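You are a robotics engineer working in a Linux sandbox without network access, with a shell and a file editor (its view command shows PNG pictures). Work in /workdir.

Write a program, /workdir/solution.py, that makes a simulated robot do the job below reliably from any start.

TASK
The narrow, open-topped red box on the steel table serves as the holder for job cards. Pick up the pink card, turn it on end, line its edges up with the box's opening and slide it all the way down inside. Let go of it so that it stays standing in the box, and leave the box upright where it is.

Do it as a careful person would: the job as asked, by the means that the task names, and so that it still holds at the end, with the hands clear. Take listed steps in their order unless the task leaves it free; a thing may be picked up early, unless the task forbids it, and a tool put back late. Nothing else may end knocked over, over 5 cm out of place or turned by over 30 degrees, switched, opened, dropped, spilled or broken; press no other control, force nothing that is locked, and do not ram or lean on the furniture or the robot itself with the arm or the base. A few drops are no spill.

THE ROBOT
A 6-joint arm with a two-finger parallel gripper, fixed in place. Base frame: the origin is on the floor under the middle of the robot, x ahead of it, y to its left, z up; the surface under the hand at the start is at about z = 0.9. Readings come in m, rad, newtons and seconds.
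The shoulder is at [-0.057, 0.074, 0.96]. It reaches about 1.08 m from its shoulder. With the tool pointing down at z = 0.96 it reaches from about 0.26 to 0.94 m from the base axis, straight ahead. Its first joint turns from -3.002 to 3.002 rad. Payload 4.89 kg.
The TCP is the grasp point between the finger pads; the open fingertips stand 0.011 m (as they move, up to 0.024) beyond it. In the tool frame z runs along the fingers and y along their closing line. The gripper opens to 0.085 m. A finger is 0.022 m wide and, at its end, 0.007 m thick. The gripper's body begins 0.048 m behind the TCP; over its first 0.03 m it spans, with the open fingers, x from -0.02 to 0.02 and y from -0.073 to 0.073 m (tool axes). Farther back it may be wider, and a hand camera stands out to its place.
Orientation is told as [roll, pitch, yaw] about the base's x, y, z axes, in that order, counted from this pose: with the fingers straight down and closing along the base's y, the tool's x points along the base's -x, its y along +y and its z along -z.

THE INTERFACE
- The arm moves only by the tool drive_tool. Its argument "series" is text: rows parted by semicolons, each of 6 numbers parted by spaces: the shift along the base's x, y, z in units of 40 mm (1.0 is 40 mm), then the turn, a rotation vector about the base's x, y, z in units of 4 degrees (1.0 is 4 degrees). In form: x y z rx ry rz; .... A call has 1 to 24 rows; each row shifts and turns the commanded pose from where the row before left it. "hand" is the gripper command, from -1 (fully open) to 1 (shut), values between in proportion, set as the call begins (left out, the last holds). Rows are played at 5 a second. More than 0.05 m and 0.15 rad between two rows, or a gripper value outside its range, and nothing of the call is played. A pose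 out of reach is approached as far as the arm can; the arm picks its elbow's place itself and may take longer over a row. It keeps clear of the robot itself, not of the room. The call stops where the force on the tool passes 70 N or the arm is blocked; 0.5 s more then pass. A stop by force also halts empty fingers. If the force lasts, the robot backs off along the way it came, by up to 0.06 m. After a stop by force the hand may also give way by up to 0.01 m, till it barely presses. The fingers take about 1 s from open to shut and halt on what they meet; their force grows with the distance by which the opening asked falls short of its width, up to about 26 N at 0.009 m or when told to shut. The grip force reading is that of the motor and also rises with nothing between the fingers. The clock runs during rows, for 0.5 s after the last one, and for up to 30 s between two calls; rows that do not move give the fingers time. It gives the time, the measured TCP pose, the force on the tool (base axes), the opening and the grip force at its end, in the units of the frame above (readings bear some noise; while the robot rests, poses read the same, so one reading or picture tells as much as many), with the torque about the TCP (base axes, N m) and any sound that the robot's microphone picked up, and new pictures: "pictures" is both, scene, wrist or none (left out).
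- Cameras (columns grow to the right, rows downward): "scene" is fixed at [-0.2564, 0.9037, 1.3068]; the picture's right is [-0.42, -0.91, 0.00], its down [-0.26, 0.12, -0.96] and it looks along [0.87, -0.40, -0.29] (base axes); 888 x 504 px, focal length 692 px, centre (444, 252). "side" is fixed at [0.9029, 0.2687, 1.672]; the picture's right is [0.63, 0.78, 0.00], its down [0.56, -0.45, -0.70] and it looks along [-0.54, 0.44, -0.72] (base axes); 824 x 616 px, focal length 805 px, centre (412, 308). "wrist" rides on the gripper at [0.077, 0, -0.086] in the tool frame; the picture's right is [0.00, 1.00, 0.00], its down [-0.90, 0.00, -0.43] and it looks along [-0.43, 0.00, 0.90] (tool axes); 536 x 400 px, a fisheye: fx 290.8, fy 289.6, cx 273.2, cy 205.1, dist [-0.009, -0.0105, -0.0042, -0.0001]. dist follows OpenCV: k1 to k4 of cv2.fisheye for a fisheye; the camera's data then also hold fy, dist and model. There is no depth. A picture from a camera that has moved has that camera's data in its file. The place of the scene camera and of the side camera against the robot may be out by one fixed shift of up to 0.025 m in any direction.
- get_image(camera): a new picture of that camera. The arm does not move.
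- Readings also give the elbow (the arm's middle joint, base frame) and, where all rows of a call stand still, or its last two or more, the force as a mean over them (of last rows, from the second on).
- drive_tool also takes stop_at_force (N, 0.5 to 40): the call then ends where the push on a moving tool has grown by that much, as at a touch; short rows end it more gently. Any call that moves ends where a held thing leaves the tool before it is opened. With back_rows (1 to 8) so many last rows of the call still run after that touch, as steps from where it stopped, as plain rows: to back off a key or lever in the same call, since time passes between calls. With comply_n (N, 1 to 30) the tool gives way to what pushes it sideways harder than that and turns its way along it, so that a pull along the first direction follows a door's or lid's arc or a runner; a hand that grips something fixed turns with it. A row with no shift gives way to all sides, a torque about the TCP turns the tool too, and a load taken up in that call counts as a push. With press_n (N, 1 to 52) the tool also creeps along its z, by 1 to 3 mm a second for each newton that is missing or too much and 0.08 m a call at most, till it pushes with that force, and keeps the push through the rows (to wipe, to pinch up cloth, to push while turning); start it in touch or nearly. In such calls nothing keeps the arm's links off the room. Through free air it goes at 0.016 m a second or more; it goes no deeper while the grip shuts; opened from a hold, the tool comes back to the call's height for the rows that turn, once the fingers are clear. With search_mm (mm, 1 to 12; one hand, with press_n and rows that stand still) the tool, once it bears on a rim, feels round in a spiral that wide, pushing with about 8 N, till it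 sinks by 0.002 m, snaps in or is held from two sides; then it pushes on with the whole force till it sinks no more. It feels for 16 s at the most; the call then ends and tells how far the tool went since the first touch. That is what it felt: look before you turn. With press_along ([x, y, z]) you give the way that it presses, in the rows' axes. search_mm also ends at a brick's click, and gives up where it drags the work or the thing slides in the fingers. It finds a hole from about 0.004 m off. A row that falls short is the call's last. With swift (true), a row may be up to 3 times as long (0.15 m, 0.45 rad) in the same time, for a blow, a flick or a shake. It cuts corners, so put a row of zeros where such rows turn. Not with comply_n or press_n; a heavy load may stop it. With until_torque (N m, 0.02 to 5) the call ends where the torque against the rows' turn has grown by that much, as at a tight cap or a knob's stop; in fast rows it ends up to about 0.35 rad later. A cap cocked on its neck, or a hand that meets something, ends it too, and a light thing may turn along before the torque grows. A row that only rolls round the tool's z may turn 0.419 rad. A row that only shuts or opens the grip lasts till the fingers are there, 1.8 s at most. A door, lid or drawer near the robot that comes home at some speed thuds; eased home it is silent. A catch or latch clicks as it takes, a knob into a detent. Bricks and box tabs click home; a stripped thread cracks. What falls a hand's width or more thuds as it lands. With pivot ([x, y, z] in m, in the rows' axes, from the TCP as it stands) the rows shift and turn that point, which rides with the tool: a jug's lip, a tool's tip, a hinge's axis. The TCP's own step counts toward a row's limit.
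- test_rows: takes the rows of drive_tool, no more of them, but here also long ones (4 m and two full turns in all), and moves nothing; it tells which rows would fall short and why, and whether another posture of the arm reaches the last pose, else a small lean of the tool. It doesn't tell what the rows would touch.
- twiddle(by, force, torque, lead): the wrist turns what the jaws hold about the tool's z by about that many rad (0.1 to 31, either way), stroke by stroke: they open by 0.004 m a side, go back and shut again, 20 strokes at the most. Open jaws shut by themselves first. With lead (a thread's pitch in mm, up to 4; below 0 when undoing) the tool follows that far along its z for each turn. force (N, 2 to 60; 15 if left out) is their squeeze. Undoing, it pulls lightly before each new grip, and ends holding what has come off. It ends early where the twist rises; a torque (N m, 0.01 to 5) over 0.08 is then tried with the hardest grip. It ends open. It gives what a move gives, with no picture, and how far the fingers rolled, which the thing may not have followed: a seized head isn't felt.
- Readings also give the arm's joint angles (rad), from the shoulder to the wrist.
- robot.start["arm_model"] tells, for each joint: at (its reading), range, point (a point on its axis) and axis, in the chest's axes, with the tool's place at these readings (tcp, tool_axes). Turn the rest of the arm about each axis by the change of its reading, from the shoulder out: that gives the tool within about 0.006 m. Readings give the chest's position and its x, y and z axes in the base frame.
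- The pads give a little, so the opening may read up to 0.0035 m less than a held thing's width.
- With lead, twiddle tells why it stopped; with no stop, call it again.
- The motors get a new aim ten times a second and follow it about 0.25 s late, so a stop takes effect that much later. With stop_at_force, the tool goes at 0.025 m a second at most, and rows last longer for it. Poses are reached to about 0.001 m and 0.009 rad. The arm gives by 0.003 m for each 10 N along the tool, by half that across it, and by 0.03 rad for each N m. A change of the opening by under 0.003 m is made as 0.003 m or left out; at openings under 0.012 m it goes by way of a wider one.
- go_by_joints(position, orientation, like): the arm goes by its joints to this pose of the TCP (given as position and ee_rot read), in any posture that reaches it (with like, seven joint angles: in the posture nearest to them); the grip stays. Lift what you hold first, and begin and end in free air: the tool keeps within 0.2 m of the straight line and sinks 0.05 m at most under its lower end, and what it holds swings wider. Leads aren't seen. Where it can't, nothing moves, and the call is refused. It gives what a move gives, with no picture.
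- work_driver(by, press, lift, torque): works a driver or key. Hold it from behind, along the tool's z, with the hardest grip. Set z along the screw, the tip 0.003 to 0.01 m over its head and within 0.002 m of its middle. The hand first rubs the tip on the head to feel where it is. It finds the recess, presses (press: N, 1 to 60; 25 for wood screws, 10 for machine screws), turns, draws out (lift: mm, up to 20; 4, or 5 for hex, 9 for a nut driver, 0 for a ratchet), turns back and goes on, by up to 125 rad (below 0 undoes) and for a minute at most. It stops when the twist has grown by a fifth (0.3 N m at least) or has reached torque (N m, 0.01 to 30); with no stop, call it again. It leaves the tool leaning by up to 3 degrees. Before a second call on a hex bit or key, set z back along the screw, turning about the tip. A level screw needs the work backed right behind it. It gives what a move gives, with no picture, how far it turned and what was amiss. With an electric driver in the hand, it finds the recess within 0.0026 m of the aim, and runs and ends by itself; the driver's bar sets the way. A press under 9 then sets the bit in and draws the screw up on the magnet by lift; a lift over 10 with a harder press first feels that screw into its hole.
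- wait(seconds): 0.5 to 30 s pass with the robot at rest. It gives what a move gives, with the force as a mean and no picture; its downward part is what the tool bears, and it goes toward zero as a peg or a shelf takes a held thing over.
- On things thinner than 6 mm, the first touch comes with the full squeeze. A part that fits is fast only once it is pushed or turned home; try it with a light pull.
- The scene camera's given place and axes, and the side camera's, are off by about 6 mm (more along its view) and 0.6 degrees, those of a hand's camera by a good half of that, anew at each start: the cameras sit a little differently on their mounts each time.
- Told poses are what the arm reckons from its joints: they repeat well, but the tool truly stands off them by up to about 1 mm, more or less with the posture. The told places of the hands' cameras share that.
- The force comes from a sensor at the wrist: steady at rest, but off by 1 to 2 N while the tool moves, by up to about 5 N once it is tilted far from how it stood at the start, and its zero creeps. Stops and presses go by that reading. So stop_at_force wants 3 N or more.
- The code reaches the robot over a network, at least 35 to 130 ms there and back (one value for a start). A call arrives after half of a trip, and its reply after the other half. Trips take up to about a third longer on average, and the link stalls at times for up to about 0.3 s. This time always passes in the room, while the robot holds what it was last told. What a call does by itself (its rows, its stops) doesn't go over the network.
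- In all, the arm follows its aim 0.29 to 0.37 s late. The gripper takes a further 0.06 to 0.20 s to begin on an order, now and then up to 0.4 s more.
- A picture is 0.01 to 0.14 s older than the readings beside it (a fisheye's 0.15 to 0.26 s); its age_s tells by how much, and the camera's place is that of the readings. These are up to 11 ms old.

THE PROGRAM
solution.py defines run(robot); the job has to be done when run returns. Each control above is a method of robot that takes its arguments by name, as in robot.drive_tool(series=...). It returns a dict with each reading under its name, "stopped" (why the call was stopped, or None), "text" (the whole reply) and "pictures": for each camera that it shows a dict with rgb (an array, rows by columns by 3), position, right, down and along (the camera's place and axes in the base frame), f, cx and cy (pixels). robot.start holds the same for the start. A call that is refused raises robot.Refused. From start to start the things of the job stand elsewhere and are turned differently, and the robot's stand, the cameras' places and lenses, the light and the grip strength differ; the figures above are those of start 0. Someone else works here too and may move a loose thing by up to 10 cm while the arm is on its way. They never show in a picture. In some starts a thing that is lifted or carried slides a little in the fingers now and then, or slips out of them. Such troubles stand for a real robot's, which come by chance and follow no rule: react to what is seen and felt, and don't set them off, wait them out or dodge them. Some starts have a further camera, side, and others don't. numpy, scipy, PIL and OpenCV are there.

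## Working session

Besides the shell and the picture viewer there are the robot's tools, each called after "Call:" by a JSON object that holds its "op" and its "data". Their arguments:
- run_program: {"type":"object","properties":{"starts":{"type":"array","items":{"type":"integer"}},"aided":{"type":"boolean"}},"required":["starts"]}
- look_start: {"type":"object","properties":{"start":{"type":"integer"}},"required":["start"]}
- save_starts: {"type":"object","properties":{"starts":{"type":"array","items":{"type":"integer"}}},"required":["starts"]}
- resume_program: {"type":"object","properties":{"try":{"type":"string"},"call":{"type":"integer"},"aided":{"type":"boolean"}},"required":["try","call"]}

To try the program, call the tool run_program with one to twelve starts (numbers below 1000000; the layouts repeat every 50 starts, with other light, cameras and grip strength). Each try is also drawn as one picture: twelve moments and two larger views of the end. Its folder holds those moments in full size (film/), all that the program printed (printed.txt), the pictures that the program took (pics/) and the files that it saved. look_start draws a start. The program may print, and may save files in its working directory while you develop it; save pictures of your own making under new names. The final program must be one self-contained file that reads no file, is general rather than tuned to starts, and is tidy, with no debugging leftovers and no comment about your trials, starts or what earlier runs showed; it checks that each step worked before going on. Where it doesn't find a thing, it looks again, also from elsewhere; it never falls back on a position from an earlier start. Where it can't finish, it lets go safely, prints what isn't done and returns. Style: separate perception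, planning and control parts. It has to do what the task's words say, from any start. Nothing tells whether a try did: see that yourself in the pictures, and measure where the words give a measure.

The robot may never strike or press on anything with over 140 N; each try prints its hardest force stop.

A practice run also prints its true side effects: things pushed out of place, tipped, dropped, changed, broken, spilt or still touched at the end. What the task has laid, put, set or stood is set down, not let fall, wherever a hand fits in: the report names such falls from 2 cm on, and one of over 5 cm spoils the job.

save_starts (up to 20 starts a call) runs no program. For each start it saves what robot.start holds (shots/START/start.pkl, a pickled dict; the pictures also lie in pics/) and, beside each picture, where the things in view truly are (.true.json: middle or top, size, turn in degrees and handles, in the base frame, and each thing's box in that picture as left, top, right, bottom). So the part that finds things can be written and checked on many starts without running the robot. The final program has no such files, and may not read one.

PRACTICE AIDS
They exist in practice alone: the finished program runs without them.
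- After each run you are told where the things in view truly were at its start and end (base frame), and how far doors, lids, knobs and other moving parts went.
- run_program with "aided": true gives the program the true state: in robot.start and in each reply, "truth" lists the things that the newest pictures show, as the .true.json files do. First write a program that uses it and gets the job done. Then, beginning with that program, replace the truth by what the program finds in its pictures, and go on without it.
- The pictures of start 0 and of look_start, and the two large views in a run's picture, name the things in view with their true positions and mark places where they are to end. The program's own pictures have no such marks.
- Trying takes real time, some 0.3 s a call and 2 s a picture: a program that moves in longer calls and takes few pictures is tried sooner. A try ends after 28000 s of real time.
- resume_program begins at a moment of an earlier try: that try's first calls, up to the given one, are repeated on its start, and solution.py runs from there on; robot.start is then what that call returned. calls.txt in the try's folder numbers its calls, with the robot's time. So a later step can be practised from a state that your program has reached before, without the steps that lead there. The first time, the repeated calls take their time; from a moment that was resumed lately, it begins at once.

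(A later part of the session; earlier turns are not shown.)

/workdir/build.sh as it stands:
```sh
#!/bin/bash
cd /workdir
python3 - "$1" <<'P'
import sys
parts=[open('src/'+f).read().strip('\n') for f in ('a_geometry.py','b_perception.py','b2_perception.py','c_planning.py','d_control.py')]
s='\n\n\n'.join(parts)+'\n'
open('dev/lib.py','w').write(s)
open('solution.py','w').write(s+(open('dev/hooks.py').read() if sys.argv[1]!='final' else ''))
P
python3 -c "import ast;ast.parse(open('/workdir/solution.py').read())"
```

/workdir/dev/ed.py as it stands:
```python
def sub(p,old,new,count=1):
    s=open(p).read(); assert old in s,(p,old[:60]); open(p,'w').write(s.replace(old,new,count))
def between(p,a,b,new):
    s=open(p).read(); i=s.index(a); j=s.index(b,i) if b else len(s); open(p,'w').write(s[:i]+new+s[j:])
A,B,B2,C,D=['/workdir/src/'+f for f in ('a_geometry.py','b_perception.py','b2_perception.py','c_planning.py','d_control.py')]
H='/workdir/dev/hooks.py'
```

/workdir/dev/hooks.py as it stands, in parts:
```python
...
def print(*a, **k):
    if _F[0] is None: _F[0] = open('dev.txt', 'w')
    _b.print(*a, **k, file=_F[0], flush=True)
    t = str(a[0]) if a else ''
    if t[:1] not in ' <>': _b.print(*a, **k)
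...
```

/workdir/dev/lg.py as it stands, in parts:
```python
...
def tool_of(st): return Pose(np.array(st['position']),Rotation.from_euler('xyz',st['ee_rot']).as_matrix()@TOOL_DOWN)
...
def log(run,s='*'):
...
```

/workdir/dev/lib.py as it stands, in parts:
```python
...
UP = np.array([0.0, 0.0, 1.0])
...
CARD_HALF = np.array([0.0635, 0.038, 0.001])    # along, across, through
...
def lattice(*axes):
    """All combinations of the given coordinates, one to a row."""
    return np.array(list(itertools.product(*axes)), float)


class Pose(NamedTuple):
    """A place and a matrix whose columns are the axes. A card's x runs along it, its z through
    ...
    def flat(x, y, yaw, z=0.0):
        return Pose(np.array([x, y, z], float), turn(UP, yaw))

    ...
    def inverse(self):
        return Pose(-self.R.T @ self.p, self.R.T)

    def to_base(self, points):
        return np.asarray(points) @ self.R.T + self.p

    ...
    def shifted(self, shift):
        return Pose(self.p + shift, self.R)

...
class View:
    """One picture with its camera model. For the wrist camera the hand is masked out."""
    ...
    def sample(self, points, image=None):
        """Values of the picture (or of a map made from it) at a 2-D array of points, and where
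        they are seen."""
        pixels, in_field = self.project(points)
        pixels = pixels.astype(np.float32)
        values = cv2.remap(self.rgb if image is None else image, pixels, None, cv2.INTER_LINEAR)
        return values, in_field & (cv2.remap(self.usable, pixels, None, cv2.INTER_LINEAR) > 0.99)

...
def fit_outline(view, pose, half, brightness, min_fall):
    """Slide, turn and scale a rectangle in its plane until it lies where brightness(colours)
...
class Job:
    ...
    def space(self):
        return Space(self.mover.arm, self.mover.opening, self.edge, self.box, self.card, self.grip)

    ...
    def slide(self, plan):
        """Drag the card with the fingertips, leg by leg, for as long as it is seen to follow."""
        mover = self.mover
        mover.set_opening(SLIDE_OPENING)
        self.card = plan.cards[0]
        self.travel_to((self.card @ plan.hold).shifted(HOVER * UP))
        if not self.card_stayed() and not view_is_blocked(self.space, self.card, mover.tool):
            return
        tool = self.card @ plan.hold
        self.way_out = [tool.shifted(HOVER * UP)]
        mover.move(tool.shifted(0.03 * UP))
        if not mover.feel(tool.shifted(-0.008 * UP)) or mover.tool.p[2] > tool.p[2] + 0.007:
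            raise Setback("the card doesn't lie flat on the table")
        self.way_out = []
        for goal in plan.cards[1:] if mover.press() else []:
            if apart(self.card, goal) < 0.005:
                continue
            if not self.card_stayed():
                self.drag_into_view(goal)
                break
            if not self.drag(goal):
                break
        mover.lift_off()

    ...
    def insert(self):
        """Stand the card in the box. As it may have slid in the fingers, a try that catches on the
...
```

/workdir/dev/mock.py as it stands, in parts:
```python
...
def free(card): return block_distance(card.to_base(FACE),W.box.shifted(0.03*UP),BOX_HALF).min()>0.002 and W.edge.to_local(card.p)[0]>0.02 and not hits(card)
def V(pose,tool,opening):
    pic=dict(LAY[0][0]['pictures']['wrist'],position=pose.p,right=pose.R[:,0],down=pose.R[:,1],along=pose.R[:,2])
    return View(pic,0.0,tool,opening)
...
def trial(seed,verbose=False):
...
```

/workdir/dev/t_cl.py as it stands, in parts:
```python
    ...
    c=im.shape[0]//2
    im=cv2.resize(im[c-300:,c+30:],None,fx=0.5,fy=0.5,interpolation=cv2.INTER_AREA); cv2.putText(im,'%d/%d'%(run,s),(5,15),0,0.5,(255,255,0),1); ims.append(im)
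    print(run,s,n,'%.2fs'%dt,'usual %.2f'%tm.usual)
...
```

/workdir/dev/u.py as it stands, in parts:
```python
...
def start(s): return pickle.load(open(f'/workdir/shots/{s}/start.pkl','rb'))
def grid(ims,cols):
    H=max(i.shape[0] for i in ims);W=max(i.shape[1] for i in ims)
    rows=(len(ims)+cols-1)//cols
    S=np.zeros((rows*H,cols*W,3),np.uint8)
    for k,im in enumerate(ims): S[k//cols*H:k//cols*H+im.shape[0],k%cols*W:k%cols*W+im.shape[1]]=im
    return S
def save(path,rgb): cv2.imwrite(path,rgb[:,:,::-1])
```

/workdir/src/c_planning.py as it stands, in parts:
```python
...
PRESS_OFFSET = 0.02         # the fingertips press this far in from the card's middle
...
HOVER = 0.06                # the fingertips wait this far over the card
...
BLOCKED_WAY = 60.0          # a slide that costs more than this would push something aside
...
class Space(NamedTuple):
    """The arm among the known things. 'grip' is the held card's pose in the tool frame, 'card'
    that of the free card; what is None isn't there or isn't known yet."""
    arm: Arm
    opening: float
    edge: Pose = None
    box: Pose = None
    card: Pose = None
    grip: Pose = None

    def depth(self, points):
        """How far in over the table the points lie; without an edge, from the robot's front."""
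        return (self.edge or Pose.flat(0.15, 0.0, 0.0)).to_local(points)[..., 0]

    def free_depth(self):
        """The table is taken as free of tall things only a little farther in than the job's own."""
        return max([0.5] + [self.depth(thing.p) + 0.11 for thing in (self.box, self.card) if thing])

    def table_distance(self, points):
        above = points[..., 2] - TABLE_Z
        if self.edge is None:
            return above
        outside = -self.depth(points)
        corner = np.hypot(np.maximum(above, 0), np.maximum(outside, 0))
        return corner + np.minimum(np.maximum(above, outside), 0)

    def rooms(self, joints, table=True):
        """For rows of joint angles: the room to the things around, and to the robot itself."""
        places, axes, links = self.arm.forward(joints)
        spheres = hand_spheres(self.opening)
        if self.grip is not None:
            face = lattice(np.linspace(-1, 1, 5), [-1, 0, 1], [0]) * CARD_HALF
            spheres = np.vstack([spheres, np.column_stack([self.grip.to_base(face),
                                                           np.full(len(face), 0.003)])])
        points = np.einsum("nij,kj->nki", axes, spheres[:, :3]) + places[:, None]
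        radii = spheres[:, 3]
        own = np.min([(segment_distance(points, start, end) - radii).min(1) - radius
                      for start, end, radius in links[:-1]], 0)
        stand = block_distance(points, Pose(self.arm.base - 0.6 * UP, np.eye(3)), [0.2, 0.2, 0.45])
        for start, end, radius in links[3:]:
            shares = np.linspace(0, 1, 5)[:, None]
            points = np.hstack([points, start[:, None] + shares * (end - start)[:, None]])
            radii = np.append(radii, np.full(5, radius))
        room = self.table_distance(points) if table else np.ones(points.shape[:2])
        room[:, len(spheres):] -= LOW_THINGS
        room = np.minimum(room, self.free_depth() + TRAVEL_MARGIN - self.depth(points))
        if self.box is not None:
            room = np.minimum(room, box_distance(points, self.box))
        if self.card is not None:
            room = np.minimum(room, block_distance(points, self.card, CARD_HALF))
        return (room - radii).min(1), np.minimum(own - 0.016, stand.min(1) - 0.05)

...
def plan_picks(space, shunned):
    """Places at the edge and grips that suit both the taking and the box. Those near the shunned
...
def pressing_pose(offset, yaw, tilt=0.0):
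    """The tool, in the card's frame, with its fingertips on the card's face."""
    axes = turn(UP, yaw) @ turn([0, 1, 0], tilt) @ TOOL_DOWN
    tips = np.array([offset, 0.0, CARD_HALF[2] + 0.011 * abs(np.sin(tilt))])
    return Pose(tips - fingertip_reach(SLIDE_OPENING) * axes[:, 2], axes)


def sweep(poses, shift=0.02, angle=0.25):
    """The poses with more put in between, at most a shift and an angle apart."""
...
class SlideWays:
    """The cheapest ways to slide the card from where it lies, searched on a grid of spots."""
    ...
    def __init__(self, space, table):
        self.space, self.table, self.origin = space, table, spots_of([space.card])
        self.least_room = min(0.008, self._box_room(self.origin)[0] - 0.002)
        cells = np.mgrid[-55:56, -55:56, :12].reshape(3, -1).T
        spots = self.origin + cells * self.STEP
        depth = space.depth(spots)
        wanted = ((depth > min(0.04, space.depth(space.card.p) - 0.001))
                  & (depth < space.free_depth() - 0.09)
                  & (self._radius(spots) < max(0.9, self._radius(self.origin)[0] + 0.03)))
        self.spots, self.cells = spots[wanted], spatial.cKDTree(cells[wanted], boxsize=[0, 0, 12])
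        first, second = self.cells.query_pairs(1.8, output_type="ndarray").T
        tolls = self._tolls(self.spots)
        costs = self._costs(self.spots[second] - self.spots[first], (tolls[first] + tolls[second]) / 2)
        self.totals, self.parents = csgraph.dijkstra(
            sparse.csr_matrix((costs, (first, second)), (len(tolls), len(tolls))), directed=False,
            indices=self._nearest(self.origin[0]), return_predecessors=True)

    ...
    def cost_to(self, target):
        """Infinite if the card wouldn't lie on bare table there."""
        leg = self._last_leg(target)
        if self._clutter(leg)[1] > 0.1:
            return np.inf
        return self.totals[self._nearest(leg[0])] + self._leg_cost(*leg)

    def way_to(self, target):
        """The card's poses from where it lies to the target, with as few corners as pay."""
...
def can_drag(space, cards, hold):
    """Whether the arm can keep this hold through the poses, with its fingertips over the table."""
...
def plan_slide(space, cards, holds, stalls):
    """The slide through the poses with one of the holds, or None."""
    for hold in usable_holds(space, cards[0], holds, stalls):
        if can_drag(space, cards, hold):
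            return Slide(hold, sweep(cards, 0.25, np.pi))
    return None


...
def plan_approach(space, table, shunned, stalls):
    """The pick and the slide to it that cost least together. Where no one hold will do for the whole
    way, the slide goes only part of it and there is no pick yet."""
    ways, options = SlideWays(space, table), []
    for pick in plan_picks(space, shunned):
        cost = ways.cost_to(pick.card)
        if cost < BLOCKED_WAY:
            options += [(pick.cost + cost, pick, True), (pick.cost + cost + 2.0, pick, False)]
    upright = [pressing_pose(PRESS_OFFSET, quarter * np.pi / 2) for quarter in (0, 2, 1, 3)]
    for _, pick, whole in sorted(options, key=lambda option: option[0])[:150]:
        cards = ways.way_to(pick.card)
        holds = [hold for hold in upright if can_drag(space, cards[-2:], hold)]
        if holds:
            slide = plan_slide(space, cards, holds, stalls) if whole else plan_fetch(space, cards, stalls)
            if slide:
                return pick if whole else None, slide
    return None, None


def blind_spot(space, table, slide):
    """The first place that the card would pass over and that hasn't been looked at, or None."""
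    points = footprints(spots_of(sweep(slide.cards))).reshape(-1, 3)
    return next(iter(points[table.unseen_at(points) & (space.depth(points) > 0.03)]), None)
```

```bash
cd /workdir && cat > /tmp/q.py <<'E'
import sys; sys.path.insert(0,'/workdir/dev')
seeds=eval(sys.argv[1])
import mock,lib
from lg import *
pa=lib.plan_approach
def dbg(space,table,sh,st):
    r=pa(space,table,sh,st)
    if r[1] is None:
        ways=lib.SlideWays(space,table); P=lib.plan_picks(space,sh); print(len(P),'free',mock.free(space.card))
        for p in sorted(P,key=lambda p:p.cost+ways.cost_to(p.card))[:40:10]:
            cards=ways.way_to(p.card)
            print('%.1f %.1f'%(p.cost,ways.cost_to(p.card)),[(*c.p[:2].round(2).tolist(),round(np.degrees(c.yaw))) for c in cards],[[int(lib.can_drag(space,cards[k:k+2],pressing_pose(0.02,q*np.pi/2))) for k in range(len(cards)-1)] for q in range(4)])
        raise SystemError
    return r
lib.plan_approach=dbg
for s in seeds:
    try: mock.trial(s)
    except SystemError: pass
E
python3 /tmp/q.py "[24,1002,1005,1027]"
```

```text
365 free True
1.9 1.9 [(0.43, -0.29, -66), (0.51, -0.33, -21), (0.46, -0.29, 3), (0.42, -0.29, 3)] [[0, 1, 1], [1, 1, 0], [0, 1, 1], [1, 1, 0]]
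2.2 1.8 [(0.43, -0.29, -66), (0.49, -0.31, -36), (0.47, -0.35, -1), (0.42, -0.35, -1)] [[0, 1, 1], [1, 1, 0], [0, 1, 1], [1, 1, 0]]
2.2 1.9 [(0.43, -0.29, -66), (0.49, -0.23, -21), (0.46, -0.2, 7), (0.41, -0.2, 7)] [[0, 1, 1], [1, 1, 0], [0, 1, 1], [1, 1, 0]]
2.3 1.8 [(0.43, -0.29, -66), (0.49, -0.23, -36), (0.46, -0.2, 1), (0.41, -0.2, 1)] [[0, 1, 1], [1, 1, 0], [0, 0, 1], [1, 1, 0]]
176 free True
2.0 2.3 [(0.78, 0.36, 12), (0.31, 0.33, -1), (0.26, 0.33, -1)] [[0, 1], [0, 0], [0, 1], [0, 0]]
2.2 2.4 [(0.78, 0.36, 12), (0.38, 0.34, 12), (0.31, 0.39, 9), (0.26, 0.39, 9)] [[0, 1, 1], [0, 1, 0], [0, 1, 1], [0, 1, 0]]
2.5 2.4 [(0.78, 0.36, 12), (0.31, 0.33, -11), (0.26, 0.33, -11)] [[0, 1], [0, 0], [0, 1], [0, 0]]
2.6 2.4 [(0.78, 0.36, 12), (0.38, 0.34, 12), (0.31, 0.39, 13), (0.26, 0.39, 13)] [[0, 1, 1], [0, 1, 0], [0, 1, 1], [0, 1, 0]]
173 free True
2.4 2.4 [(0.77, 0.29, -1), (0.69, 0.35, -1), (0.3, 0.36, -1), (0.26, 0.36, -1)] [[0, 0, 1], [0, 0, 0], [0, 0, 1], [0, 0, 0]]
2.5 2.6 [(0.77, 0.29, -1), (0.69, 0.35, -1), (0.3, 0.42, 3), (0.25, 0.42, 3)] [[0, 0, 1], [0, 0, 0], [0, 0, 1], [0, 0, 0]]
2.7 2.5 [(0.77, 0.29, -1), (0.69, 0.35, -1), (0.35, 0.33, -1), (0.3, 0.3, -11), (0.26, 0.3, -11)] [[0, 0, 1, 0], [0, 0, 1, 0], [0, 0, 1, 0], [0, 0, 1, 0]]
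2.7 2.6 [(0.77, 0.29, -1), (0.69, 0.35, -1), (0.3, 0.42, -7), (0.25, 0.42, -7)] [[0, 0, 1], [0, 0, 0], [0, 0, 1], [0, 0, 0]]
83 free True
2.3 2.7 [(0.78, 0.4, 40), (0.32, 0.54, -5), (0.29, 0.52, -1), (0.25, 0.52, -1)] [[0, 1, 1], [0, 1, 0], [0, 1, 1], [0, 1, 0]]
2.8 3.3 [(0.78, 0.4, 40), (0.32, 0.54, 10), (0.29, 0.49, 13), (0.25, 0.49, 13)] [[0, 0, 0], [0, 1, 0], [0, 0, 0], [0, 1, 0]]
4.7 4.8 [(0.78, 0.4, 40), (0.33, -0.34, 17), (0.29, -0.35, 17)] [[0, 1], [0, 0], [0, 1], [0, 0]]
4.8 5.2 [(0.78, 0.4, 40), (0.34, -0.43, 13), (0.29, -0.44, 13)] [[0, 1], [0, 0], [0, 1], [0, 0]]
```

```bash
cd /workdir && python3 - <<'E'
import sys; sys.path.insert(0,'/workdir/dev')
from ed import *
sub(C,"pick.cost + cost + 2.0","pick.cost + cost + 0.6")
sub(C,"[:150]:","[:300]:")
between(C,"    def free_depth(self):","    def table_distance","")
sub(C,'''    that of the free card; what is None isn't there or isn't known yet."""''','''    that of the free card; what is None isn't there or isn't known yet. Tall things may stand on
    the table farther in than 'free_depth'."""''')
sub(C,'''    grip: Pose = None

''','''    grip: Pose = None
    free_depth: float = 0.5

''')
sub(C,'''    def table_distance''','''    def widened(self):
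        """This space with the table taken as free to a little beyond the card and the box."""
        depths = [self.depth(thing.p) + 0.11 for thing in (self.box, self.card) if thing]
        return self._replace(free_depth=max([self.free_depth, *depths]))

    def table_distance''')
sub(C,"self.free_depth() +","self.free_depth +")
sub(C,"space.free_depth() -","space.free_depth -")
sub(D,"        return Space(self.mover.arm, self.mover.opening, self.edge, self.box, self.card, self.grip)","        mover = self.mover\n        return Space(mover.arm, mover.opening, self.edge, self.box, self.card, self.grip).widened()")
E
./build.sh dev; (timeout 560 python3 dev/mock.py "[24,1002,1005,1027,*range(1030,1060)]" > /tmp/m1.txt 2>&1 &  timeout 560 python3 dev/mock.py "range(40,100)" > /tmp/m2.txt 2>&1; wait); cat /tmp/m1.txt /tmp/m2.txt
```

```text
1030 lay 30 Done: th slides 5 pairs 10 hit 0 rows 994 cpu 21 {} card [0.5  0.33] now [0.36 0.45 0.97] 93 box [0.37 0.43] -177 edge 0.24
1031 lay 31 Not done slides 0 pairs 10 hit 0 rows 192 cpu 10 {"no way to the table's edge was found": 3} card [0.75 0.25] now [0.75 0.25 0.9 ] 137 box [0.33 0.43] 106 edge 0.27
1041 lay 1 Done: th slides 5 pairs 7 hit 0 rows 935 cpu 17 {} card [0.54 0.68] now [0.44 0.54 0.97] -28 box [0.42 0.55] -118 edge 0.26
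1045 lay 5 Done: th slides 8 pairs 13 hit 0 rows 1203 cpu 43 {} card [0.56 0.39] now [0.37 0.59 0.97] 5 box [0.39 0.59] -85 edge 0.26
4 noted of 34
49 lay 9 Not done slides 1 pairs 5 hit 0 rows 463 cpu 11 {"no way to the table's edge was found": 2} card [0.43 0.63] now [0.6 0.8 0.9] -55 box [0.46 0.8 ] 134 edge 0.32
82 lay 2 Not done slides 0 pairs 5 hit 0 rows 150 cpu 2 {'the box is out of reach.': 3} card [0.5  0.52] now [0.5  0.52 0.9 ] 110 box [0.51 0.96] 147 edge 0.26
2 noted of 60
```

```bash
cd /workdir && (python3 /tmp/q.py "[1031,49]" > /tmp/m1.txt 2>&1 & python3 dev/mock.py "[1045,1030,1041,1031,49]" v > /tmp/m2.txt 2>&1; wait); cat /tmp/m1.txt /tmp/m2.txt | cut -c1-260
```

```text
119 free True
4.3 7.3 [(0.75, 0.25, -43), (0.29, 0.85, -13), (0.3, 0.86, -9), (0.25, 0.86, -9)] [[0, 0, 0], [0, 0, 0], [0, 0, 0], [0, 0, 0]]
4.9 9.7 [(0.75, 0.25, -43), (0.29, 0.85, -13), (0.29, 0.89, -19), (0.25, 0.89, -19)] [[0, 0, 0], [0, 0, 0], [0, 0, 0], [0, 0, 0]]
4.5 inf [(0.75, 0.25, 137), (0.73, -0.37, 62), (0.36, -0.55, 1), (0.32, -0.55, 1)] [[1, 1, 1], [1, 0, 0], [1, 1, 1], [1, 1, 0]]
4.7 inf [(0.75, 0.25, 137), (0.73, -0.37, 62), (0.36, -0.55, 13), (0.32, -0.55, 13)] [[1, 1, 1], [1, 0, 0], [1, 1, 1], [1, 1, 0]]
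41 free True
4.0 15.9 [(0.6, 0.8, -55), (0.62, 0.74, -70), (0.62, 0.7, -70), (0.36, 0.46, -1), (0.31, 0.46, -1)] [[0, 0, 0, 1], [0, 0, 0, 0], [0, 0, 0, 1], [0, 0, 0, 0]]
4.5 16.3 [(0.6, 0.8, -55), (0.62, 0.74, -70), (0.62, 0.7, -70), (0.36, 0.37, -1), (0.32, 0.37, -1)] [[0, 0, 0, 1], [0, 0, 0, 0], [0, 0, 0, 1], [0, 0, 0, 0]]
5.7 15.9 [(0.6, 0.8, 125), (0.62, 0.74, 110), (0.62, 0.7, 110), (0.36, 0.49, 19), (0.31, 0.49, 19)] [[0, 0, 0, 1], [0, 0, 0, 0], [0, 0, 0, 1], [0, 0, 0, 0]]
4.8 29030.9 [(0.6, 0.8, -55), (0.62, 0.74, -70), (0.62, 0.7, -70), (0.54, 0.64, -85), (0.44, 0.64, -85), (0.36, 0.74, -55), (0.34, 0.78, -70), (0.34, 0.84, -100), (0.34, 0.9, -100), (0.34, 0.92, -70), (0.34, 0.91, -19), (0.29, 0.91, -19)] [[0, 0, 0, 1, 1, 1, 0
slide [0.26 0.38 0.9 ] [(0.563, 0.392, 39), (0.432, 0.386, 19), (0.3, 0.38, -1), (0.255, 0.378, -1)] 180
slide None [(0.328, 0.706, 26), (0.328, 0.746, 26), (0.368, 0.756, 19), (0.408, 0.766, 11)] -120
slide None [(0.408, 0.766, 11), (0.448, 0.746, 4), (0.488, 0.726, -4), (0.518, 0.686, 19)] 180
slide None [(0.518, 0.686, 19), (0.538, 0.666, 4), (0.498, 0.706, -26), (0.458, 0.746, -56)] 180
slide None [(0.458, 0.746, -56), (0.418, 0.766, -71), (0.368, 0.766, -71), (0.318, 0.766, -71)] 180
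slide None [(0.318, 0.766, -71), (0.278, 0.726, -86), (0.278, 0.666, -86), (0.278, 0.606, -86)] -150
slide None [(0.278, 0.606, -86), (0.284, 0.552, -76), (0.291, 0.499, -66), (0.298, 0.446, -56)] -150
slide [0.25 0.44 0.9 ] [(0.298, 0.446, -56), (0.338, 0.406, -26), (0.297, 0.446, -1), (0.252, 0.443, -1)] 180
1045 lay 5 Done: th slides 8 pairs 13 hit 0 rows 1203 cpu 40 {} card [0.56 0.39] now [0.37 0.59 0.97] 5 box [0.39 0.59] -85 edge 0.26
slide None [(0.505, 0.325, -60), (0.46, 0.28, -71), (0.415, 0.235, -82), (0.37, 0.19, -94)] 180
slide None [(0.37, 0.19, 86), (0.33, 0.15, 71), (0.326, 0.087, 74), (0.323, 0.023, 76)] 60
slide None [(0.323, 0.023, -104), (0.323, -0.017, -89), (0.323, -0.083, -89), (0.323, -0.15, -89)] -120
slide [ 0.28 -0.42  0.9 ] [(0.323, -0.15, -89), (0.325, -0.285, -41), (0.326, -0.42, 7), (0.281, -0.422, 7)] 180
slide [ 0.28 -0.41  0.9 ] [(0.439, -0.371, -64), (0.326, -0.406, 7), (0.281, -0.409, 7)] 180
1030 lay 30 Done: th slides 5 pairs 10 hit 0 rows 994 cpu 21 {} card [0.5  0.33] now [0.36 0.45 0.97] 93 box [0.37 0.43] -177 edge 0.24
slide None [(0.541, 0.676, -106), (0.501, 0.696, -98), (0.461, 0.716, -91), (0.411, 0.716, -91)] 180
slide None [(0.411, 0.716, -91), (0.371, 0.716, -91), (0.341, 0.676, -91), (0.311, 0.636, -91)] 180
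slide None [(0.311, 0.636, -91), (0.291, 0.576, -91), (0.291, 0.506, -83), (0.291, 0.436, -76)] -150
slide [0.26 0.4  0.9 ] [(0.291, 0.436, -76), (0.331, 0.396, -46), (0.302, 0.407, -1), (0.257, 0.405, -1)] 180
slide [0.26 0.38 0.9 ] [(0.328, 0.383, 37), (0.303, 0.382, 3), (0.258, 0.38, 3)] 180
1041 lay 1 Done: th slides 5 pairs 7 hit 0 rows 935 cpu 17 {} card [0.54 0.68] now [0.44 0.54 0.97] -28 box [0.42 0.55] -118 edge 0.26
1031 lay 31 Not done slides 0 pairs 10 hit 0 rows 192 cpu 10 {"no way to the table's edge was found": 3} card [0.75 0.25] now [0.75 0.25 0.9 ] 137 box [0.33 0.43] 106 edge 0.27
slide [0.31 0.47 0.9 ] [(0.432, 0.626, 25), (0.359, 0.472, -1), (0.314, 0.47, -1)] 180
49 lay 9 Not done slides 1 pairs 5 hit 0 rows 463 cpu 11 {"no way to the table's edge was found": 2} card [0.43 0.63] now [0.6 0.8 0.9] -55 box [0.46 0.8 ] 134 edge 0.32
5 noted of 5
```

View /tmp/a.png

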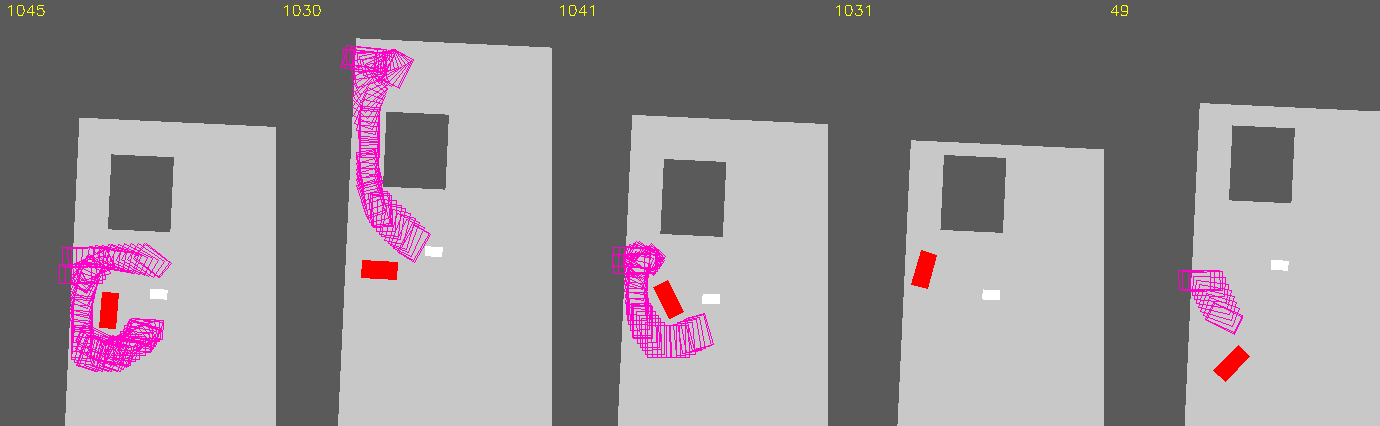

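```bash
cd /workdir && python3 - <<'E'
import sys; sys.path.insert(0,'/workdir/dev')
from ed import *
between(C,"def plan_fetch(","def blind_spot(",'''def turned_holds(offset, *tilts):
    return [pressing_pose(offset, yaw, tilt) for tilt in tilts for yaw in np.arange(12) * np.pi / 6]


def plan_fetch(space, cards, stalls):
    """A slide along the beginning of a way, with the hand turned and leaning as need be; or None."""
    holds = turned_holds(0.0, 0.0, 0.3, -0.3, 0.55, -0.55, 0.75, -0.75)
    steps = sweep(cards[:-1], 0.07, 0.7)
    return plan_slide(space, steps[:4], holds, stalls) or plan_slide(space, steps[:2], holds, stalls)


def plan_approach(space, table, shunned, stalls):
    """The pick and the slide to it that cost least together. Where no one hold will do for the whole
    way, the slide goes only part of it and there is no pick yet."""
    square = [pressing_pose(PRESS_OFFSET, quarter * np.pi / 2) for quarter in (0, 2, 1, 3)]
    askew = turned_holds(PRESS_OFFSET, 0.0, 0.3, -0.3)
    manners = [(0.0, square, True), (0.6, square, False), (1.2, askew, True), (1.5, askew, False)]
    ways, options = SlideWays(space, table), []
    for pick in plan_picks(space, shunned):
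        cost = ways.cost_to(pick.card)
        if cost < BLOCKED_WAY:
            options += [(pick.cost + cost + extra, pick, *manner) for extra, *manner in manners]
    for _, pick, holds, whole in sorted(options, key=lambda option: option[0])[:300]:
        cards = ways.way_to(pick.card)
        holds = [hold for hold in holds if can_drag(space, cards[-2:], hold)]
        if holds and whole and (slide := plan_slide(space, cards, holds, stalls)):
            return pick, slide
        if holds and not whole and (slide := plan_fetch(space, cards, stalls)):
            return None, slide
    return None, None


''')
E
./build.sh dev; sed -i "s/        raise SystemError/        print([(round(np.degrees(h.yaw)),round(np.arccos(-h.R[2,2]),2)) for h in lib.usable_holds(space,space.card,lib.turned_holds(0.0, 0.0, 0.3, -0.3, 0.55, -0.55, 0.75, -0.75),0)]); raise SystemError/" /tmp/q.py; (python3 /tmp/q.py "[49]" > /tmp/m1.txt 2>&1 & python3 dev/mock.py "[1030,1031]" v > /tmp/m2.txt 2>&1; wait); cat /tmp/m1.txt /tmp/m2.txt | cut -c1-260
```

```text
41 free True
4.0 15.9 [(0.6, 0.8, -55), (0.62, 0.74, -70), (0.62, 0.7, -70), (0.36, 0.46, -1), (0.31, 0.46, -1)] [[0, 0, 0, 1], [0, 0, 0, 0], [0, 0, 0, 1], [0, 0, 0, 0]]
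4.5 16.3 [(0.6, 0.8, -55), (0.62, 0.74, -70), (0.62, 0.7, -70), (0.36, 0.37, -1), (0.32, 0.37, -1)] [[0, 0, 0, 1], [0, 0, 0, 0], [0, 0, 0, 1], [0, 0, 0, 0]]
5.7 15.9 [(0.6, 0.8, 125), (0.62, 0.74, 110), (0.62, 0.7, 110), (0.36, 0.49, 19), (0.31, 0.49, 19)] [[0, 0, 0, 1], [0, 0, 0, 0], [0, 0, 0, 1], [0, 0, 0, 0]]
4.8 29030.9 [(0.6, 0.8, -55), (0.62, 0.74, -70), (0.62, 0.7, -70), (0.54, 0.64, -85), (0.44, 0.64, -85), (0.36, 0.74, -55), (0.34, 0.78, -70), (0.34, 0.84, -100), (0.34, 0.9, -100), (0.34, 0.92, -70), (0.34, 0.91, -19), (0.29, 0.91, -19)] [[0, 0, 0, 1, 1, 1, 0
[]
slide [0.25 0.28 0.9 ] [(0.505, 0.325, -60), (0.385, 0.265, -45), (0.293, 0.285, -1), (0.248, 0.283, -1)] 180
slide [0.25 0.24 0.9 ] [(0.378, 0.244, -64), (0.295, 0.241, -1), (0.25, 0.238, -1)] 180
1030 lay 30 Done: th slides 2 pairs 6 hit 0 rows 642 cpu 8 {} card [0.5  0.33] now [0.36 0.45 0.97] 93 box [0.37 0.43] -177 edge 0.24
slide [0.25 0.86 0.9 ] [(0.748, 0.248, -43), (0.608, 0.388, -43), (0.468, 0.528, -43), (0.382, 0.693, -26), (0.296, 0.857, -9), (0.251, 0.855, -9)] 30
slide [0.25 0.86 0.9 ] [(0.477, 0.567, -70), (0.386, 0.713, -34), (0.296, 0.859, 1), (0.251, 0.857, 1)] 0
1031 lay 31 Done: th slides 2 pairs 13 hit 0 rows 955 cpu 15 {} card [0.75 0.25] now [0.32 0.42 0.97] -164 box [0.33 0.43] 106 edge 0.27
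0 noted of 2
```

```bash
cd /workdir && python3 - <<'E'
import sys; sys.path.insert(0,'/workdir/dev')
from ed import *
between(C,"def turned_holds(","def plan_fetch(",'''def turned_holds(offsets, tilts):
    return [pressing_pose(offset, yaw, tilt)
            for offset, tilt, yaw in lattice(offsets, tilts, np.arange(12) * np.pi / 6)]


''')
sub(C,"turned_holds(0.0, 0.0, 0.3, -0.3, 0.55, -0.55, 0.75, -0.75)","turned_holds([0.0, 0.025, -0.025], [0.0, 0.3, -0.3, 0.55, -0.55, 0.75, -0.75])")
sub(C,"turned_holds(PRESS_OFFSET, 0.0, 0.3, -0.3)","turned_holds([PRESS_OFFSET], [0.0, 0.3, -0.3])")
E
./build.sh dev; cat > /tmp/v.py <<'E'
import sys; sys.path.insert(0,'/workdir/dev')
import mock
from lg import *
d=start(0); mount=tool_of(d).inverse()@View(d['pictures']['wrist']).pose
card=Pose.flat(0.5,0.3,0,0.901)
for h in (0,HOVER):
  for off in (0,0.02):
    for tilt in (0,0.3,-0.3,0.55,-0.55,0.75,-0.75):
        if off and abs(tilt)>0.3: continue
        out=[]
        for hold in turned_holds([off],[tilt])[:7]:
            t=(card@hold).shifted(h*UP); v=mock.V(t@mount,t,0.0568)
            face = lattice(np.linspace(-0.05, 0.05, 11), np.linspace(-0.028, 0.028, 7), [0.0])[None]
            out.append('%.2f/%.1f'%(fit_outline(v,card.shifted(0.001*UP),CARD_HALF,lambda c:0*c[...,0],1).visible,v.sample(card.to_base(face))[1].mean()))
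        print(h,off,tilt,*out)
E
python3 /tmp/v.py;  python3 dev/mock.py "[49]" v | cut -c1-250
```

```text
0 0 0 0.55/0.9 0.62/0.8 0.73/0.8 0.71/0.7 0.74/0.8 0.60/0.9 0.55/0.9
0 0 0.3 0.45/0.9 0.50/0.9 0.66/0.8 0.71/0.6 0.66/0.8 0.48/0.9 0.42/0.9
0 0 -0.3 0.61/0.9 0.65/0.9 0.73/0.8 0.71/0.6 0.74/0.7 0.64/0.9 0.59/0.9
0 0 0.55 0.45/0.9 0.47/0.8 0.61/0.7 0.67/0.6 0.62/0.7 0.45/0.8 0.42/0.9
0 0 -0.55 0.61/0.9 0.65/0.8 0.74/0.8 0.73/0.7 0.75/0.8 0.64/0.8 0.59/0.9
0 0 0.75 0.42/0.9 0.45/0.8 0.57/0.7 0.62/0.6 0.57/0.7 0.42/0.8 0.42/0.9
0 0 -0.75 0.59/1.0 0.66/0.8 0.76/0.8 0.75/0.7 0.75/0.7 0.65/0.9 0.59/1.0
0 0.02 0 0.72/0.9 0.73/0.9 0.75/0.9 0.67/0.7 0.61/0.6 0.41/0.8 0.32/0.9
0 0.02 0.3 0.74/0.9 0.71/0.9 0.75/0.9 0.68/0.7 0.55/0.6 0.37/0.7 0.32/0.8
0 0.02 -0.3 0.72/0.9 0.72/0.9 0.75/0.9 0.71/0.7 0.66/0.6 0.58/0.8 0.53/0.9
0.06 0 0 0.80/1.0 0.90/1.0 0.85/1.0 0.84/1.0 0.86/1.0 0.89/1.0 0.79/1.0
0.06 0 0.3 0.74/1.0 0.82/1.0 0.74/0.9 0.72/0.9 0.74/0.9 0.80/1.0 0.75/1.0
0.06 0 -0.3 1.00/1.0 1.00/1.0 0.99/1.0 1.00/1.0 0.99/1.0 1.00/1.0 1.00/1.0
0.06 0 0.55 0.74/1.0 0.71/0.9 0.62/0.8 0.64/0.8 0.63/0.8 0.70/1.0 0.74/1.0
0.06 0 -0.55 1.00/1.0 1.00/1.0 1.00/1.0 1.00/1.0 1.00/1.0 1.00/1.0 1.00/1.0
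0.06 0 0.75 0.54/1.0 0.50/0.9 0.49/0.8 0.60/0.8 0.48/0.8 0.48/0.9 0.51/1.0
0.06 0 -0.75 1.00/1.0 1.00/1.0 1.00/1.0 1.00/1.0 1.00/1.0 1.00/1.0 1.00/1.0
0.06 0.02 0 0.91/1.0 0.96/1.0 0.98/1.0 0.85/1.0 0.83/0.9 0.82/0.9 0.76/1.0
0.06 0.02 0.3 0.82/1.0 0.89/1.0 0.82/1.0 0.75/0.9 0.76/0.8 0.74/0.9 0.75/1.0
0.06 0.02 -0.3 1.00/1.0 1.00/1.0 1.00/1.0 1.00/1.0 0.91/1.0 0.91/1.0 1.00/1.0
slide [0.31 0.47 0.9 ] [(0.432, 0.626, 25), (0.359, 0.472, -1), (0.314, 0.47, -1)] 180
slide None [(0.595, 0.8, -55), (0.615, 0.74, -70), (0.615, 0.7, -70), (0.573, 0.66, -59)] 90
slide [0.31 0.47 0.9 ] [(0.573, 0.66, -59), (0.466, 0.564, -30), (0.359, 0.469, -1), (0.314, 0.467, -1)] 180
49 lay 9 Done: th slides 3 pairs 8 hit 0 rows 859 cpu 13 {} card [0.43 0.63] now [0.45 0.79 0.97] 44 box [0.46 0.8 ] 134 edge 0.32
0 noted of 1
```

```bash
cd /workdir && ./build.sh dev && (nohup python3 dev/mock.py "range(1060,1130)" > /tmp/m1.txt 2>&1 &)
```

```text
(no output)
```

Call:
{"op": "run_program", "data": {"starts": [35,38,85,88], "aided": true}}

```text
start 35: the program ran to its end; ended at 176 s after 116 calls; force stops 0; side effects: none; picture: runs/043_start35/film.png
truly, at the start (base frame, m): job card middle [0.7, 0.46, 0.901], turned 176.0 degrees; tea box top [0.482, 0.523, 0.903], turned 60.0 degrees
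truly, at the end (base frame, m): job card middle [0.459, 0.532, 0.966], turned 150.0 degrees; tea box top [0.482, 0.523, 0.903], turned 60.0 degrees; tea box middle [0.482, 0.523, 0.939], turned 60.0 degrees; type plate middle [0.7, 0.389, 0.902], turned 0.0 degrees
truly, parts that move: fixture power switch turns from 0 (shut) to 90 (open) degrees: 0 at the start, 0 to 0 on the way, 0 at the end; fixture test button slides from 0 (shut) to 5 (open) mm: -0 at the start, -0 to -0 on the way, -0 at the end
Done: the card stands in the box.
END tilt 82 [0.903, 1.029]

start 38: the program ran to its end; ended at 189 s after 127 calls; force stops 0; side effects: none; picture: runs/043_start38/film.png
truly, at the start (base frame, m): job card middle [0.51, 0.388, 0.901], turned 92.0 degrees; tea box top [0.35, 0.418, 0.903], turned 144.0 degrees; tea box middle [0.35, 0.418, 0.939], turned 144.0 degrees
truly, at the end (base frame, m): job card middle [0.339, 0.396, 0.966], turned -126.0 degrees; tea box top [0.35, 0.418, 0.903], turned 144.0 degrees; tea box middle [0.35, 0.418, 0.939], turned 144.0 degrees; type plate middle [0.65, 0.27, 0.902], turned 0.0 degrees; steel setting plate middle [0.567, -0.133, 0.909], turned -4.0 degrees
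truly, parts that move: caliper slide slides from 0 (shut) to 140 (open) mm: 0 at the start, 0 to 0 on the way, 0 at the end
Done: the card stands in the box.
END tilt 97 [0.903, 1.029]

start 85: the program ran to its end; ended at 243 s after 164 calls; force stops 0; side effects: none; picture: runs/043_start85/film.png
truly, at the start (base frame, m): job card middle [0.7, 0.46, 0.901], turned 176.0 degrees; tea box top [0.482, 0.523, 0.903], turned 60.0 degrees; steel setting plate middle [0.617, -0.014, 0.909], turned -4.0 degrees; vernier caliper middle [0.703, -0.033, 0.92], turned 29.0 degrees; caliper slide middle [0.601, -0.08, 0.923], slid to 0.0 (shut 0.0, open 0.14)
truly, at the end (base frame, m): job card middle [0.469, 0.549, 0.965], turned 150.0 degrees; tea box top [0.482, 0.523, 0.903], turned 60.0 degrees; tea box middle [0.482, 0.523, 0.939], turned 60.0 degrees; type plate middle [0.7, 0.389, 0.902], turned 0.0 degrees
truly, parts that move: caliper slide slides from 0 (shut) to 140 (open) mm: 0 at the start, 0 to 0 on the way, 0 at the end; fixture power switch turns from 0 (shut) to 90 (open) degrees: 0 at the start, 0 to 0 on the way, 0 at the end; fixture test button slides from 0 (shut) to 5 (open) mm: -0 at the start, -0 to -0 on the way, -0 at the end
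Done: the card stands in the box.
END tilt 80 [0.903, 1.028]

start 88: the program ran to its end; ended at 321 s after 217 calls; force stops 0; side effects: none; picture: runs/043_start88/film.png
truly, at the start (base frame, m): job card middle [0.51, 0.388, 0.901], turned 92.0 degrees; tea box top [0.35, 0.418, 0.903], turned 144.0 degrees; tea box middle [0.35, 0.418, 0.939], turned 144.0 degrees
truly, at the end (base frame, m): job card middle [0.334, 0.399, 0.966], turned -126.0 degrees; tea box middle [0.35, 0.418, 0.939], turned 144.0 degrees; type plate middle [0.65, 0.27, 0.902], turned 0.0 degrees
truly, parts that move: caliper slide slides from 0 (shut) to 140 (open) mm: 0 at the start, 0 to 0 on the way, 0 at the end
Done: the card stands in the box.
END tilt 98 [0.903, 1.029]
```

```bash
cd /workdir && for s in 35 38 85 88; do echo == $s; grep -E "plan_approach|Setback|<+ (slide|measure_edge|map_around|look_at_card|lower|take_at_edge)|test_rows" runs/043_start$s/dev.txt | sed -e 's/| box.*| edge/| edge/' -e 's/| werr.*//' | cut -c1-200; done; cat /tmp/m1.txt
```

```text
== 35
    plan_approach pick c2.32 y0.65 yaw9 sl32 s-1 slide hold 180 (0.701 0.459 -4) (0.641 0.599 -4) (0.621 0.619 -19) (0.501 0.699 11) (0.392 0.653 9) (0.347 0.651 9)
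<<<<<<< map_around cpu 0.9 | card err 0.8 -0.8 mm -0.0 deg | edge 0.3650 3.00 depth 0.3589 
<<<<<< measure_edge cpu 1.1 | card err 0.8 -0.8 mm -0.0 deg | edge 0.3499 2.48 depth 0.3701 
    plan_approach pick c2.69 y0.77 yaw-10 sl42 s-1 slide hold 180 (0.701 0.459 -4) (0.641 0.599 -4) (0.581 0.659 -19) (0.378 0.775 -10) (0.333 0.774 -10)
<<<<<<< map_around cpu 0.9 | card err 0.8 -0.8 mm -0.0 deg | edge 0.3499 2.48 depth 0.3701 
<<<<<< measure_edge cpu 1.0 | card err 0.8 -0.8 mm -0.0 deg | edge 0.3494 2.44 depth 0.3703 
    plan_approach pick c2.69 y0.77 yaw-10 sl42 s-1 slide hold 180 (0.701 0.459 -4) (0.641 0.599 -4) (0.581 0.659 -19) (0.378 0.776 -10) (0.333 0.774 -10)
<<<<< slide cpu 0.4 | card err 2.4 -0.5 mm -0.4 deg | edge 0.3494 2.44 depth 0.0156 
<<<<< look_at_card cpu 0.2 | card err 1.9 -1.0 mm -0.1 deg | edge 0.3494 2.44 depth 0.0151 
<<<< take_at_edge cpu 0.3 | card - | edge 0.3494 2.44  
<<<< lower cpu 0.1 | card - | edge 0.3494 2.44  
== 38
    plan_approach pick c4.14 y-0.25 yaw6 sl42 s-1 slide hold 180 (0.509 0.388 92) (0.464 0.177 63) (0.420 -0.035 35) (0.375 -0.247 6) (0.330 -0.248 6)
<<<<<<< map_around cpu 0.9 | card err -0.8 0.3 mm -0.1 deg | edge 0.3050 2.00 depth 0.2175 
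<<<<<< measure_edge cpu 1.2 | card err -0.8 0.3 mm -0.1 deg | edge 0.3033 2.34 depth 0.2214 
    plan_approach pick c3.47 y0.83 yaw-10 sl42 s-1 slide hold 180 (0.509 0.388 -88) (0.469 0.628 -43) (0.331 0.831 -10) (0.286 0.829 -10)
<<<<<<< map_around cpu 0.9 | card err -0.8 0.3 mm -0.1 deg | edge 0.3033 2.34 depth 0.2214 
<<<<<< measure_edge cpu 1.0 | card err -0.8 0.3 mm -0.1 deg | edge 0.3024 2.50 depth 0.2233 
    plan_approach pick c3.47 y0.83 yaw-9 sl42 s-1 slide hold 180 (0.509 0.388 -88) (0.469 0.628 -43) (0.327 0.831 -9) (0.283 0.829 -9)
<<<<<< map_around cpu 0.9 | card err -0.8 0.3 mm -0.1 deg | edge 0.3024 2.50 depth 0.2233 
    plan_approach pick c3.47 y0.83 yaw-9 sl42 s-1 slide hold 180 (0.509 0.388 -88) (0.489 0.548 -88) (0.408 0.690 -49) (0.327 0.831 -9) (0.283 0.829 -9)
<<<<<< map_around cpu 0.9 | card err -0.8 0.3 mm -0.1 deg | edge 0.3024 2.50 depth 0.2233 
    plan_approach pick c3.47 y0.83 yaw-9 sl42 s-1 slide hold 180 (0.509 0.388 -88) (0.469 0.628 -88) (0.327 0.831 -9) (0.283 0.829 -9)
<<<<< slide cpu 0.2 | card err 0.9 -2.5 mm -0.4 deg | edge 0.3024 2.50 depth 0.0165 
<<<<< look_at_card cpu 0.2 | card err -1.4 -0.9 mm -0.1 deg | edge 0.3024 2.50 depth 0.0142 
<<<< take_at_edge cpu 0.3 | card - | edge 0.3024 2.50  
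<<<< lower cpu 0.1 | card - | edge 0.3024 2.50  
== 85
    plan_approach pick c2.36 y0.68 yaw10 sl32 s-1 slide hold 180 (0.700 0.460 -4) (0.640 0.600 -19) (0.580 0.660 -19) (0.460 0.700 11) (0.390 0.679 10) (0.345 0.676 10)
<<<<<<< map_around cpu 0.9 | card err -0.3 0.2 mm 0.0 deg | edge 0.3750 4.00 depth 0.3551 
<<<<<< measure_edge cpu 1.1 | card err -0.3 0.2 mm 0.0 deg | edge 0.3483 2.40 depth 0.3700 
    plan_approach pick c2.68 y0.78 yaw-10 sl42 s-1 slide hold 180 (0.700 0.460 -4) (0.640 0.600 -19) (0.520 0.700 -4) (0.377 0.777 -10) (0.332 0.775 -10)
<<<<<< map_around cpu 0.9 | card err -0.3 0.2 mm 0.0 deg | edge 0.3483 2.40 depth 0.3700 
    plan_approach pick c2.68 y0.78 yaw-10 sl42 s-1 slide hold 180 (0.700 0.460 -4) (0.640 0.600 -4) (0.600 0.640 -19) (0.488 0.709 -14) (0.377 0.777 -10) (0.332 0.775 -10)
<<<<< slide cpu 0.1 | card err -81.0 -54.9 mm -0.0 deg | edge 0.3483 2.40 depth 0.3692 
<<<<< look_at_card cpu 1.0 | card err -3.3 -1.9 mm 0.1 deg | edge 0.3483 2.40 depth 0.4491 
    plan_approach - slide hold -30 (0.777 0.511 -4) (0.717 0.511 -4) (0.677 0.558 -9) (0.637 0.604 -14)
<<<<< slide cpu 0.2 | card err 3.8 -1.5 mm 0.2 deg | edge 0.3483 2.40 depth 0.3132 
<<<<< look_at_card cpu 1.0 | card err -1.7 -1.0 mm 0.1 deg | edge 0.3483 2.40 depth 0.3077 
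    plan_approach pick c2.89 y0.77 yaw-20 sl52 s-1 slide hold 180 (0.631 0.604 -14) (0.631 0.624 -14) (0.504 0.699 -17) (0.377 0.774 -20) (0.332 0.772 -20)
<<<<< slide cpu 0.2 | card err -0.5 -0.9 mm -0.8 deg | edge 0.3483 2.40 depth 0.0162 
<<<<< look_at_card cpu 0.2 | card err -0.6 -1.8 mm -0.3 deg | edge 0.3483 2.40 depth 0.0160 
<<<< take_at_edge cpu 0.3 | card - | edge 0.3483 2.40  
<<<< lower cpu 0.1 | card - | edge 0.3483 2.40  
== 88
    plan_approach pick c2.68 y0.24 yaw-5 sl42 s1 slide hold 180 (0.509 0.386 -87) (0.509 0.326 -87) (0.429 0.246 -27) (0.355 0.239 -5) (0.310 0.240 -5)
<<<<<<< map_around cpu 0.9 | card err -0.6 -1.7 mm 0.5 deg | edge 0.2900 -1.00 depth 0.2126 
<<<<<< measure_edge cpu 1.2 | card err -0.6 -1.7 mm 0.5 deg | edge 0.3057 2.83 depth 0.2222 
    plan_approach pick c4.07 y-0.22 yaw7 sl42 s-1 slide hold 180 (0.509 0.386 93) (0.463 0.200 63) (0.416 0.013 33) (0.369 -0.174 3) (0.378 -0.221 7) (0.333 -0.223 7)
<<<<<<< map_around cpu 0.9 | card err -0.6 -1.7 mm 0.5 deg | edge 0.3057 2.83 depth 0.2222 
<<<<<< measure_edge cpu 0.9 | card err -0.6 -1.7 mm 0.5 deg | edge 0.3045 2.58 depth 0.2217 
    plan_approach pick c4.13 y-0.25 yaw7 sl42 s-1 slide hold 180 (0.509 0.386 93) (0.465 0.174 64) (0.421 -0.038 35) (0.377 -0.250 7) (0.332 -0.252 7)
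<<<<<< map_around cpu 1.0 | card err -0.6 -1.7 mm 0.5 deg | edge 0.3045 2.58 depth 0.2217 
    plan_approach pick c4.13 y-0.25 yaw7 sl42 s-1 slide hold 180 (0.509 0.386 93) (0.463 0.193 63) (0.416 -0.000 33) (0.369 -0.194 3) (0.377 -0.250 7) (0.332 -0.252 7)
<<<<< slide cpu 0.2 | card err -2.6 -40.4 mm -8.9 deg | edge 0.3045 2.58 depth 0.1105 
<<<<< look_at_card cpu 1.0 | card err -1.9 -1.1 mm -0.1 deg | edge 0.3045 2.58 depth 0.1129 
    plan_approach pick c3.41 y-0.23 yaw7 sl42 s-1 slide hold 180 (0.416 0.040 41) (0.376 -0.160 11) (0.376 -0.232 7) (0.331 -0.234 7)
<<<<< slide cpu 0.1 | card err -0.3 -55.2 mm -54.9 deg | edge 0.3045 2.58 depth 0.0636 
<<<<< look_at_card cpu 0.2 | card err -1.6 -1.2 mm 0.5 deg | edge 0.3045 2.58 depth 0.0648 
    plan_approach pick c3.12 y-0.23 yaw7 sl42 s-1 slide hold 180 (0.374 -0.105 67) (0.376 -0.225 7) (0.331 -0.227 7)
<<<<< slide cpu 0.1 | card err -11.6 -26.5 mm -70.3 deg | edge 0.3045 2.58 depth 0.0604 
<<<<< look_at_card cpu 0.2 | card err -1.5 -0.0 mm 0.4 deg | edge 0.3045 2.58 depth 0.0717 
    plan_approach pick c2.94 y-0.29 yaw3 sl42 s-1 slide hold 180 (0.385 -0.198 -103) (0.405 -0.278 -13) (0.379 -0.288 3) (0.334 -0.290 3)
<<<<< slide cpu 0.1 | card err 34.3 9.0 mm 12.1 deg | edge 0.3045 2.58 depth 0.0839 
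<<<<< look_at_card cpu 0.1 | card err 0.0 0.8 mm 0.2 deg | edge 0.3045 2.58 depth 0.0493 
    plan_approach pick c2.76 y-0.29 yaw3 sl42 s-1 slide hold 180 (0.367 -0.285 -24) (0.379 -0.285 3) (0.334 -0.287 3)
<<<<< slide cpu 0.1 | card err -3.1 0.8 mm -1.0 deg | edge 0.3045 2.58 depth 0.0540 
<<<<< look_at_card cpu 0.1 | card err -0.5 0.9 mm -0.3 deg | edge 0.3045 2.58 depth 0.0566 
    plan_approach pick c2.76 y-0.29 yaw3 sl42 s-1 slide hold 180 (0.374 -0.289 -2) (0.374 -0.289 -2) (0.334 -0.291 3)
<<<<< slide cpu 0.1 | card err -3.5 -0.1 mm 0.4 deg | edge 0.3045 2.58 depth 0.0175 
<<<<< look_at_card cpu 0.1 | card err -1.2 0.5 mm 0.4 deg | edge 0.3045 2.58 depth 0.0198 
<<<< take_at_edge cpu 0.1 | card - | edge 0.3045 2.58  
<<<< lower cpu 0.1 | card - | edge 0.3045 2.58  
1108 lay 28 Not done slides 1 pairs 6 hit 0 rows 516 cpu 60 {"no way to the table's edge was found": 2} card [0.65 0.6 ] now [0.63 0.78 0.9 ] -97 box [0.54 0.76] 105 edge 0.43
```

```bash
cd /workdir && sed -i 's/fx=0.5,fy=0.5/fx=float(sys.argv[2]),fy=float(sys.argv[2])/' dev/t_cl.py && python3 dev/t_cl.py "[(43,88),(43,38)]" 1.0 && cat > /tmp/q2.py <<'E'
import sys; sys.path.insert(0,'/workdir/dev')
from lg import *
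L,_=log(43,88)
ims=[e['pic']['rgb'] for e in L if 'map_around' in e['step']]
save('/tmp/b.png',grid(ims,3))
E
python3 /tmp/q2.py
```

```text
43 88 8 0.78s usual 0.63
43 38 8 0.75s usual 0.78
```

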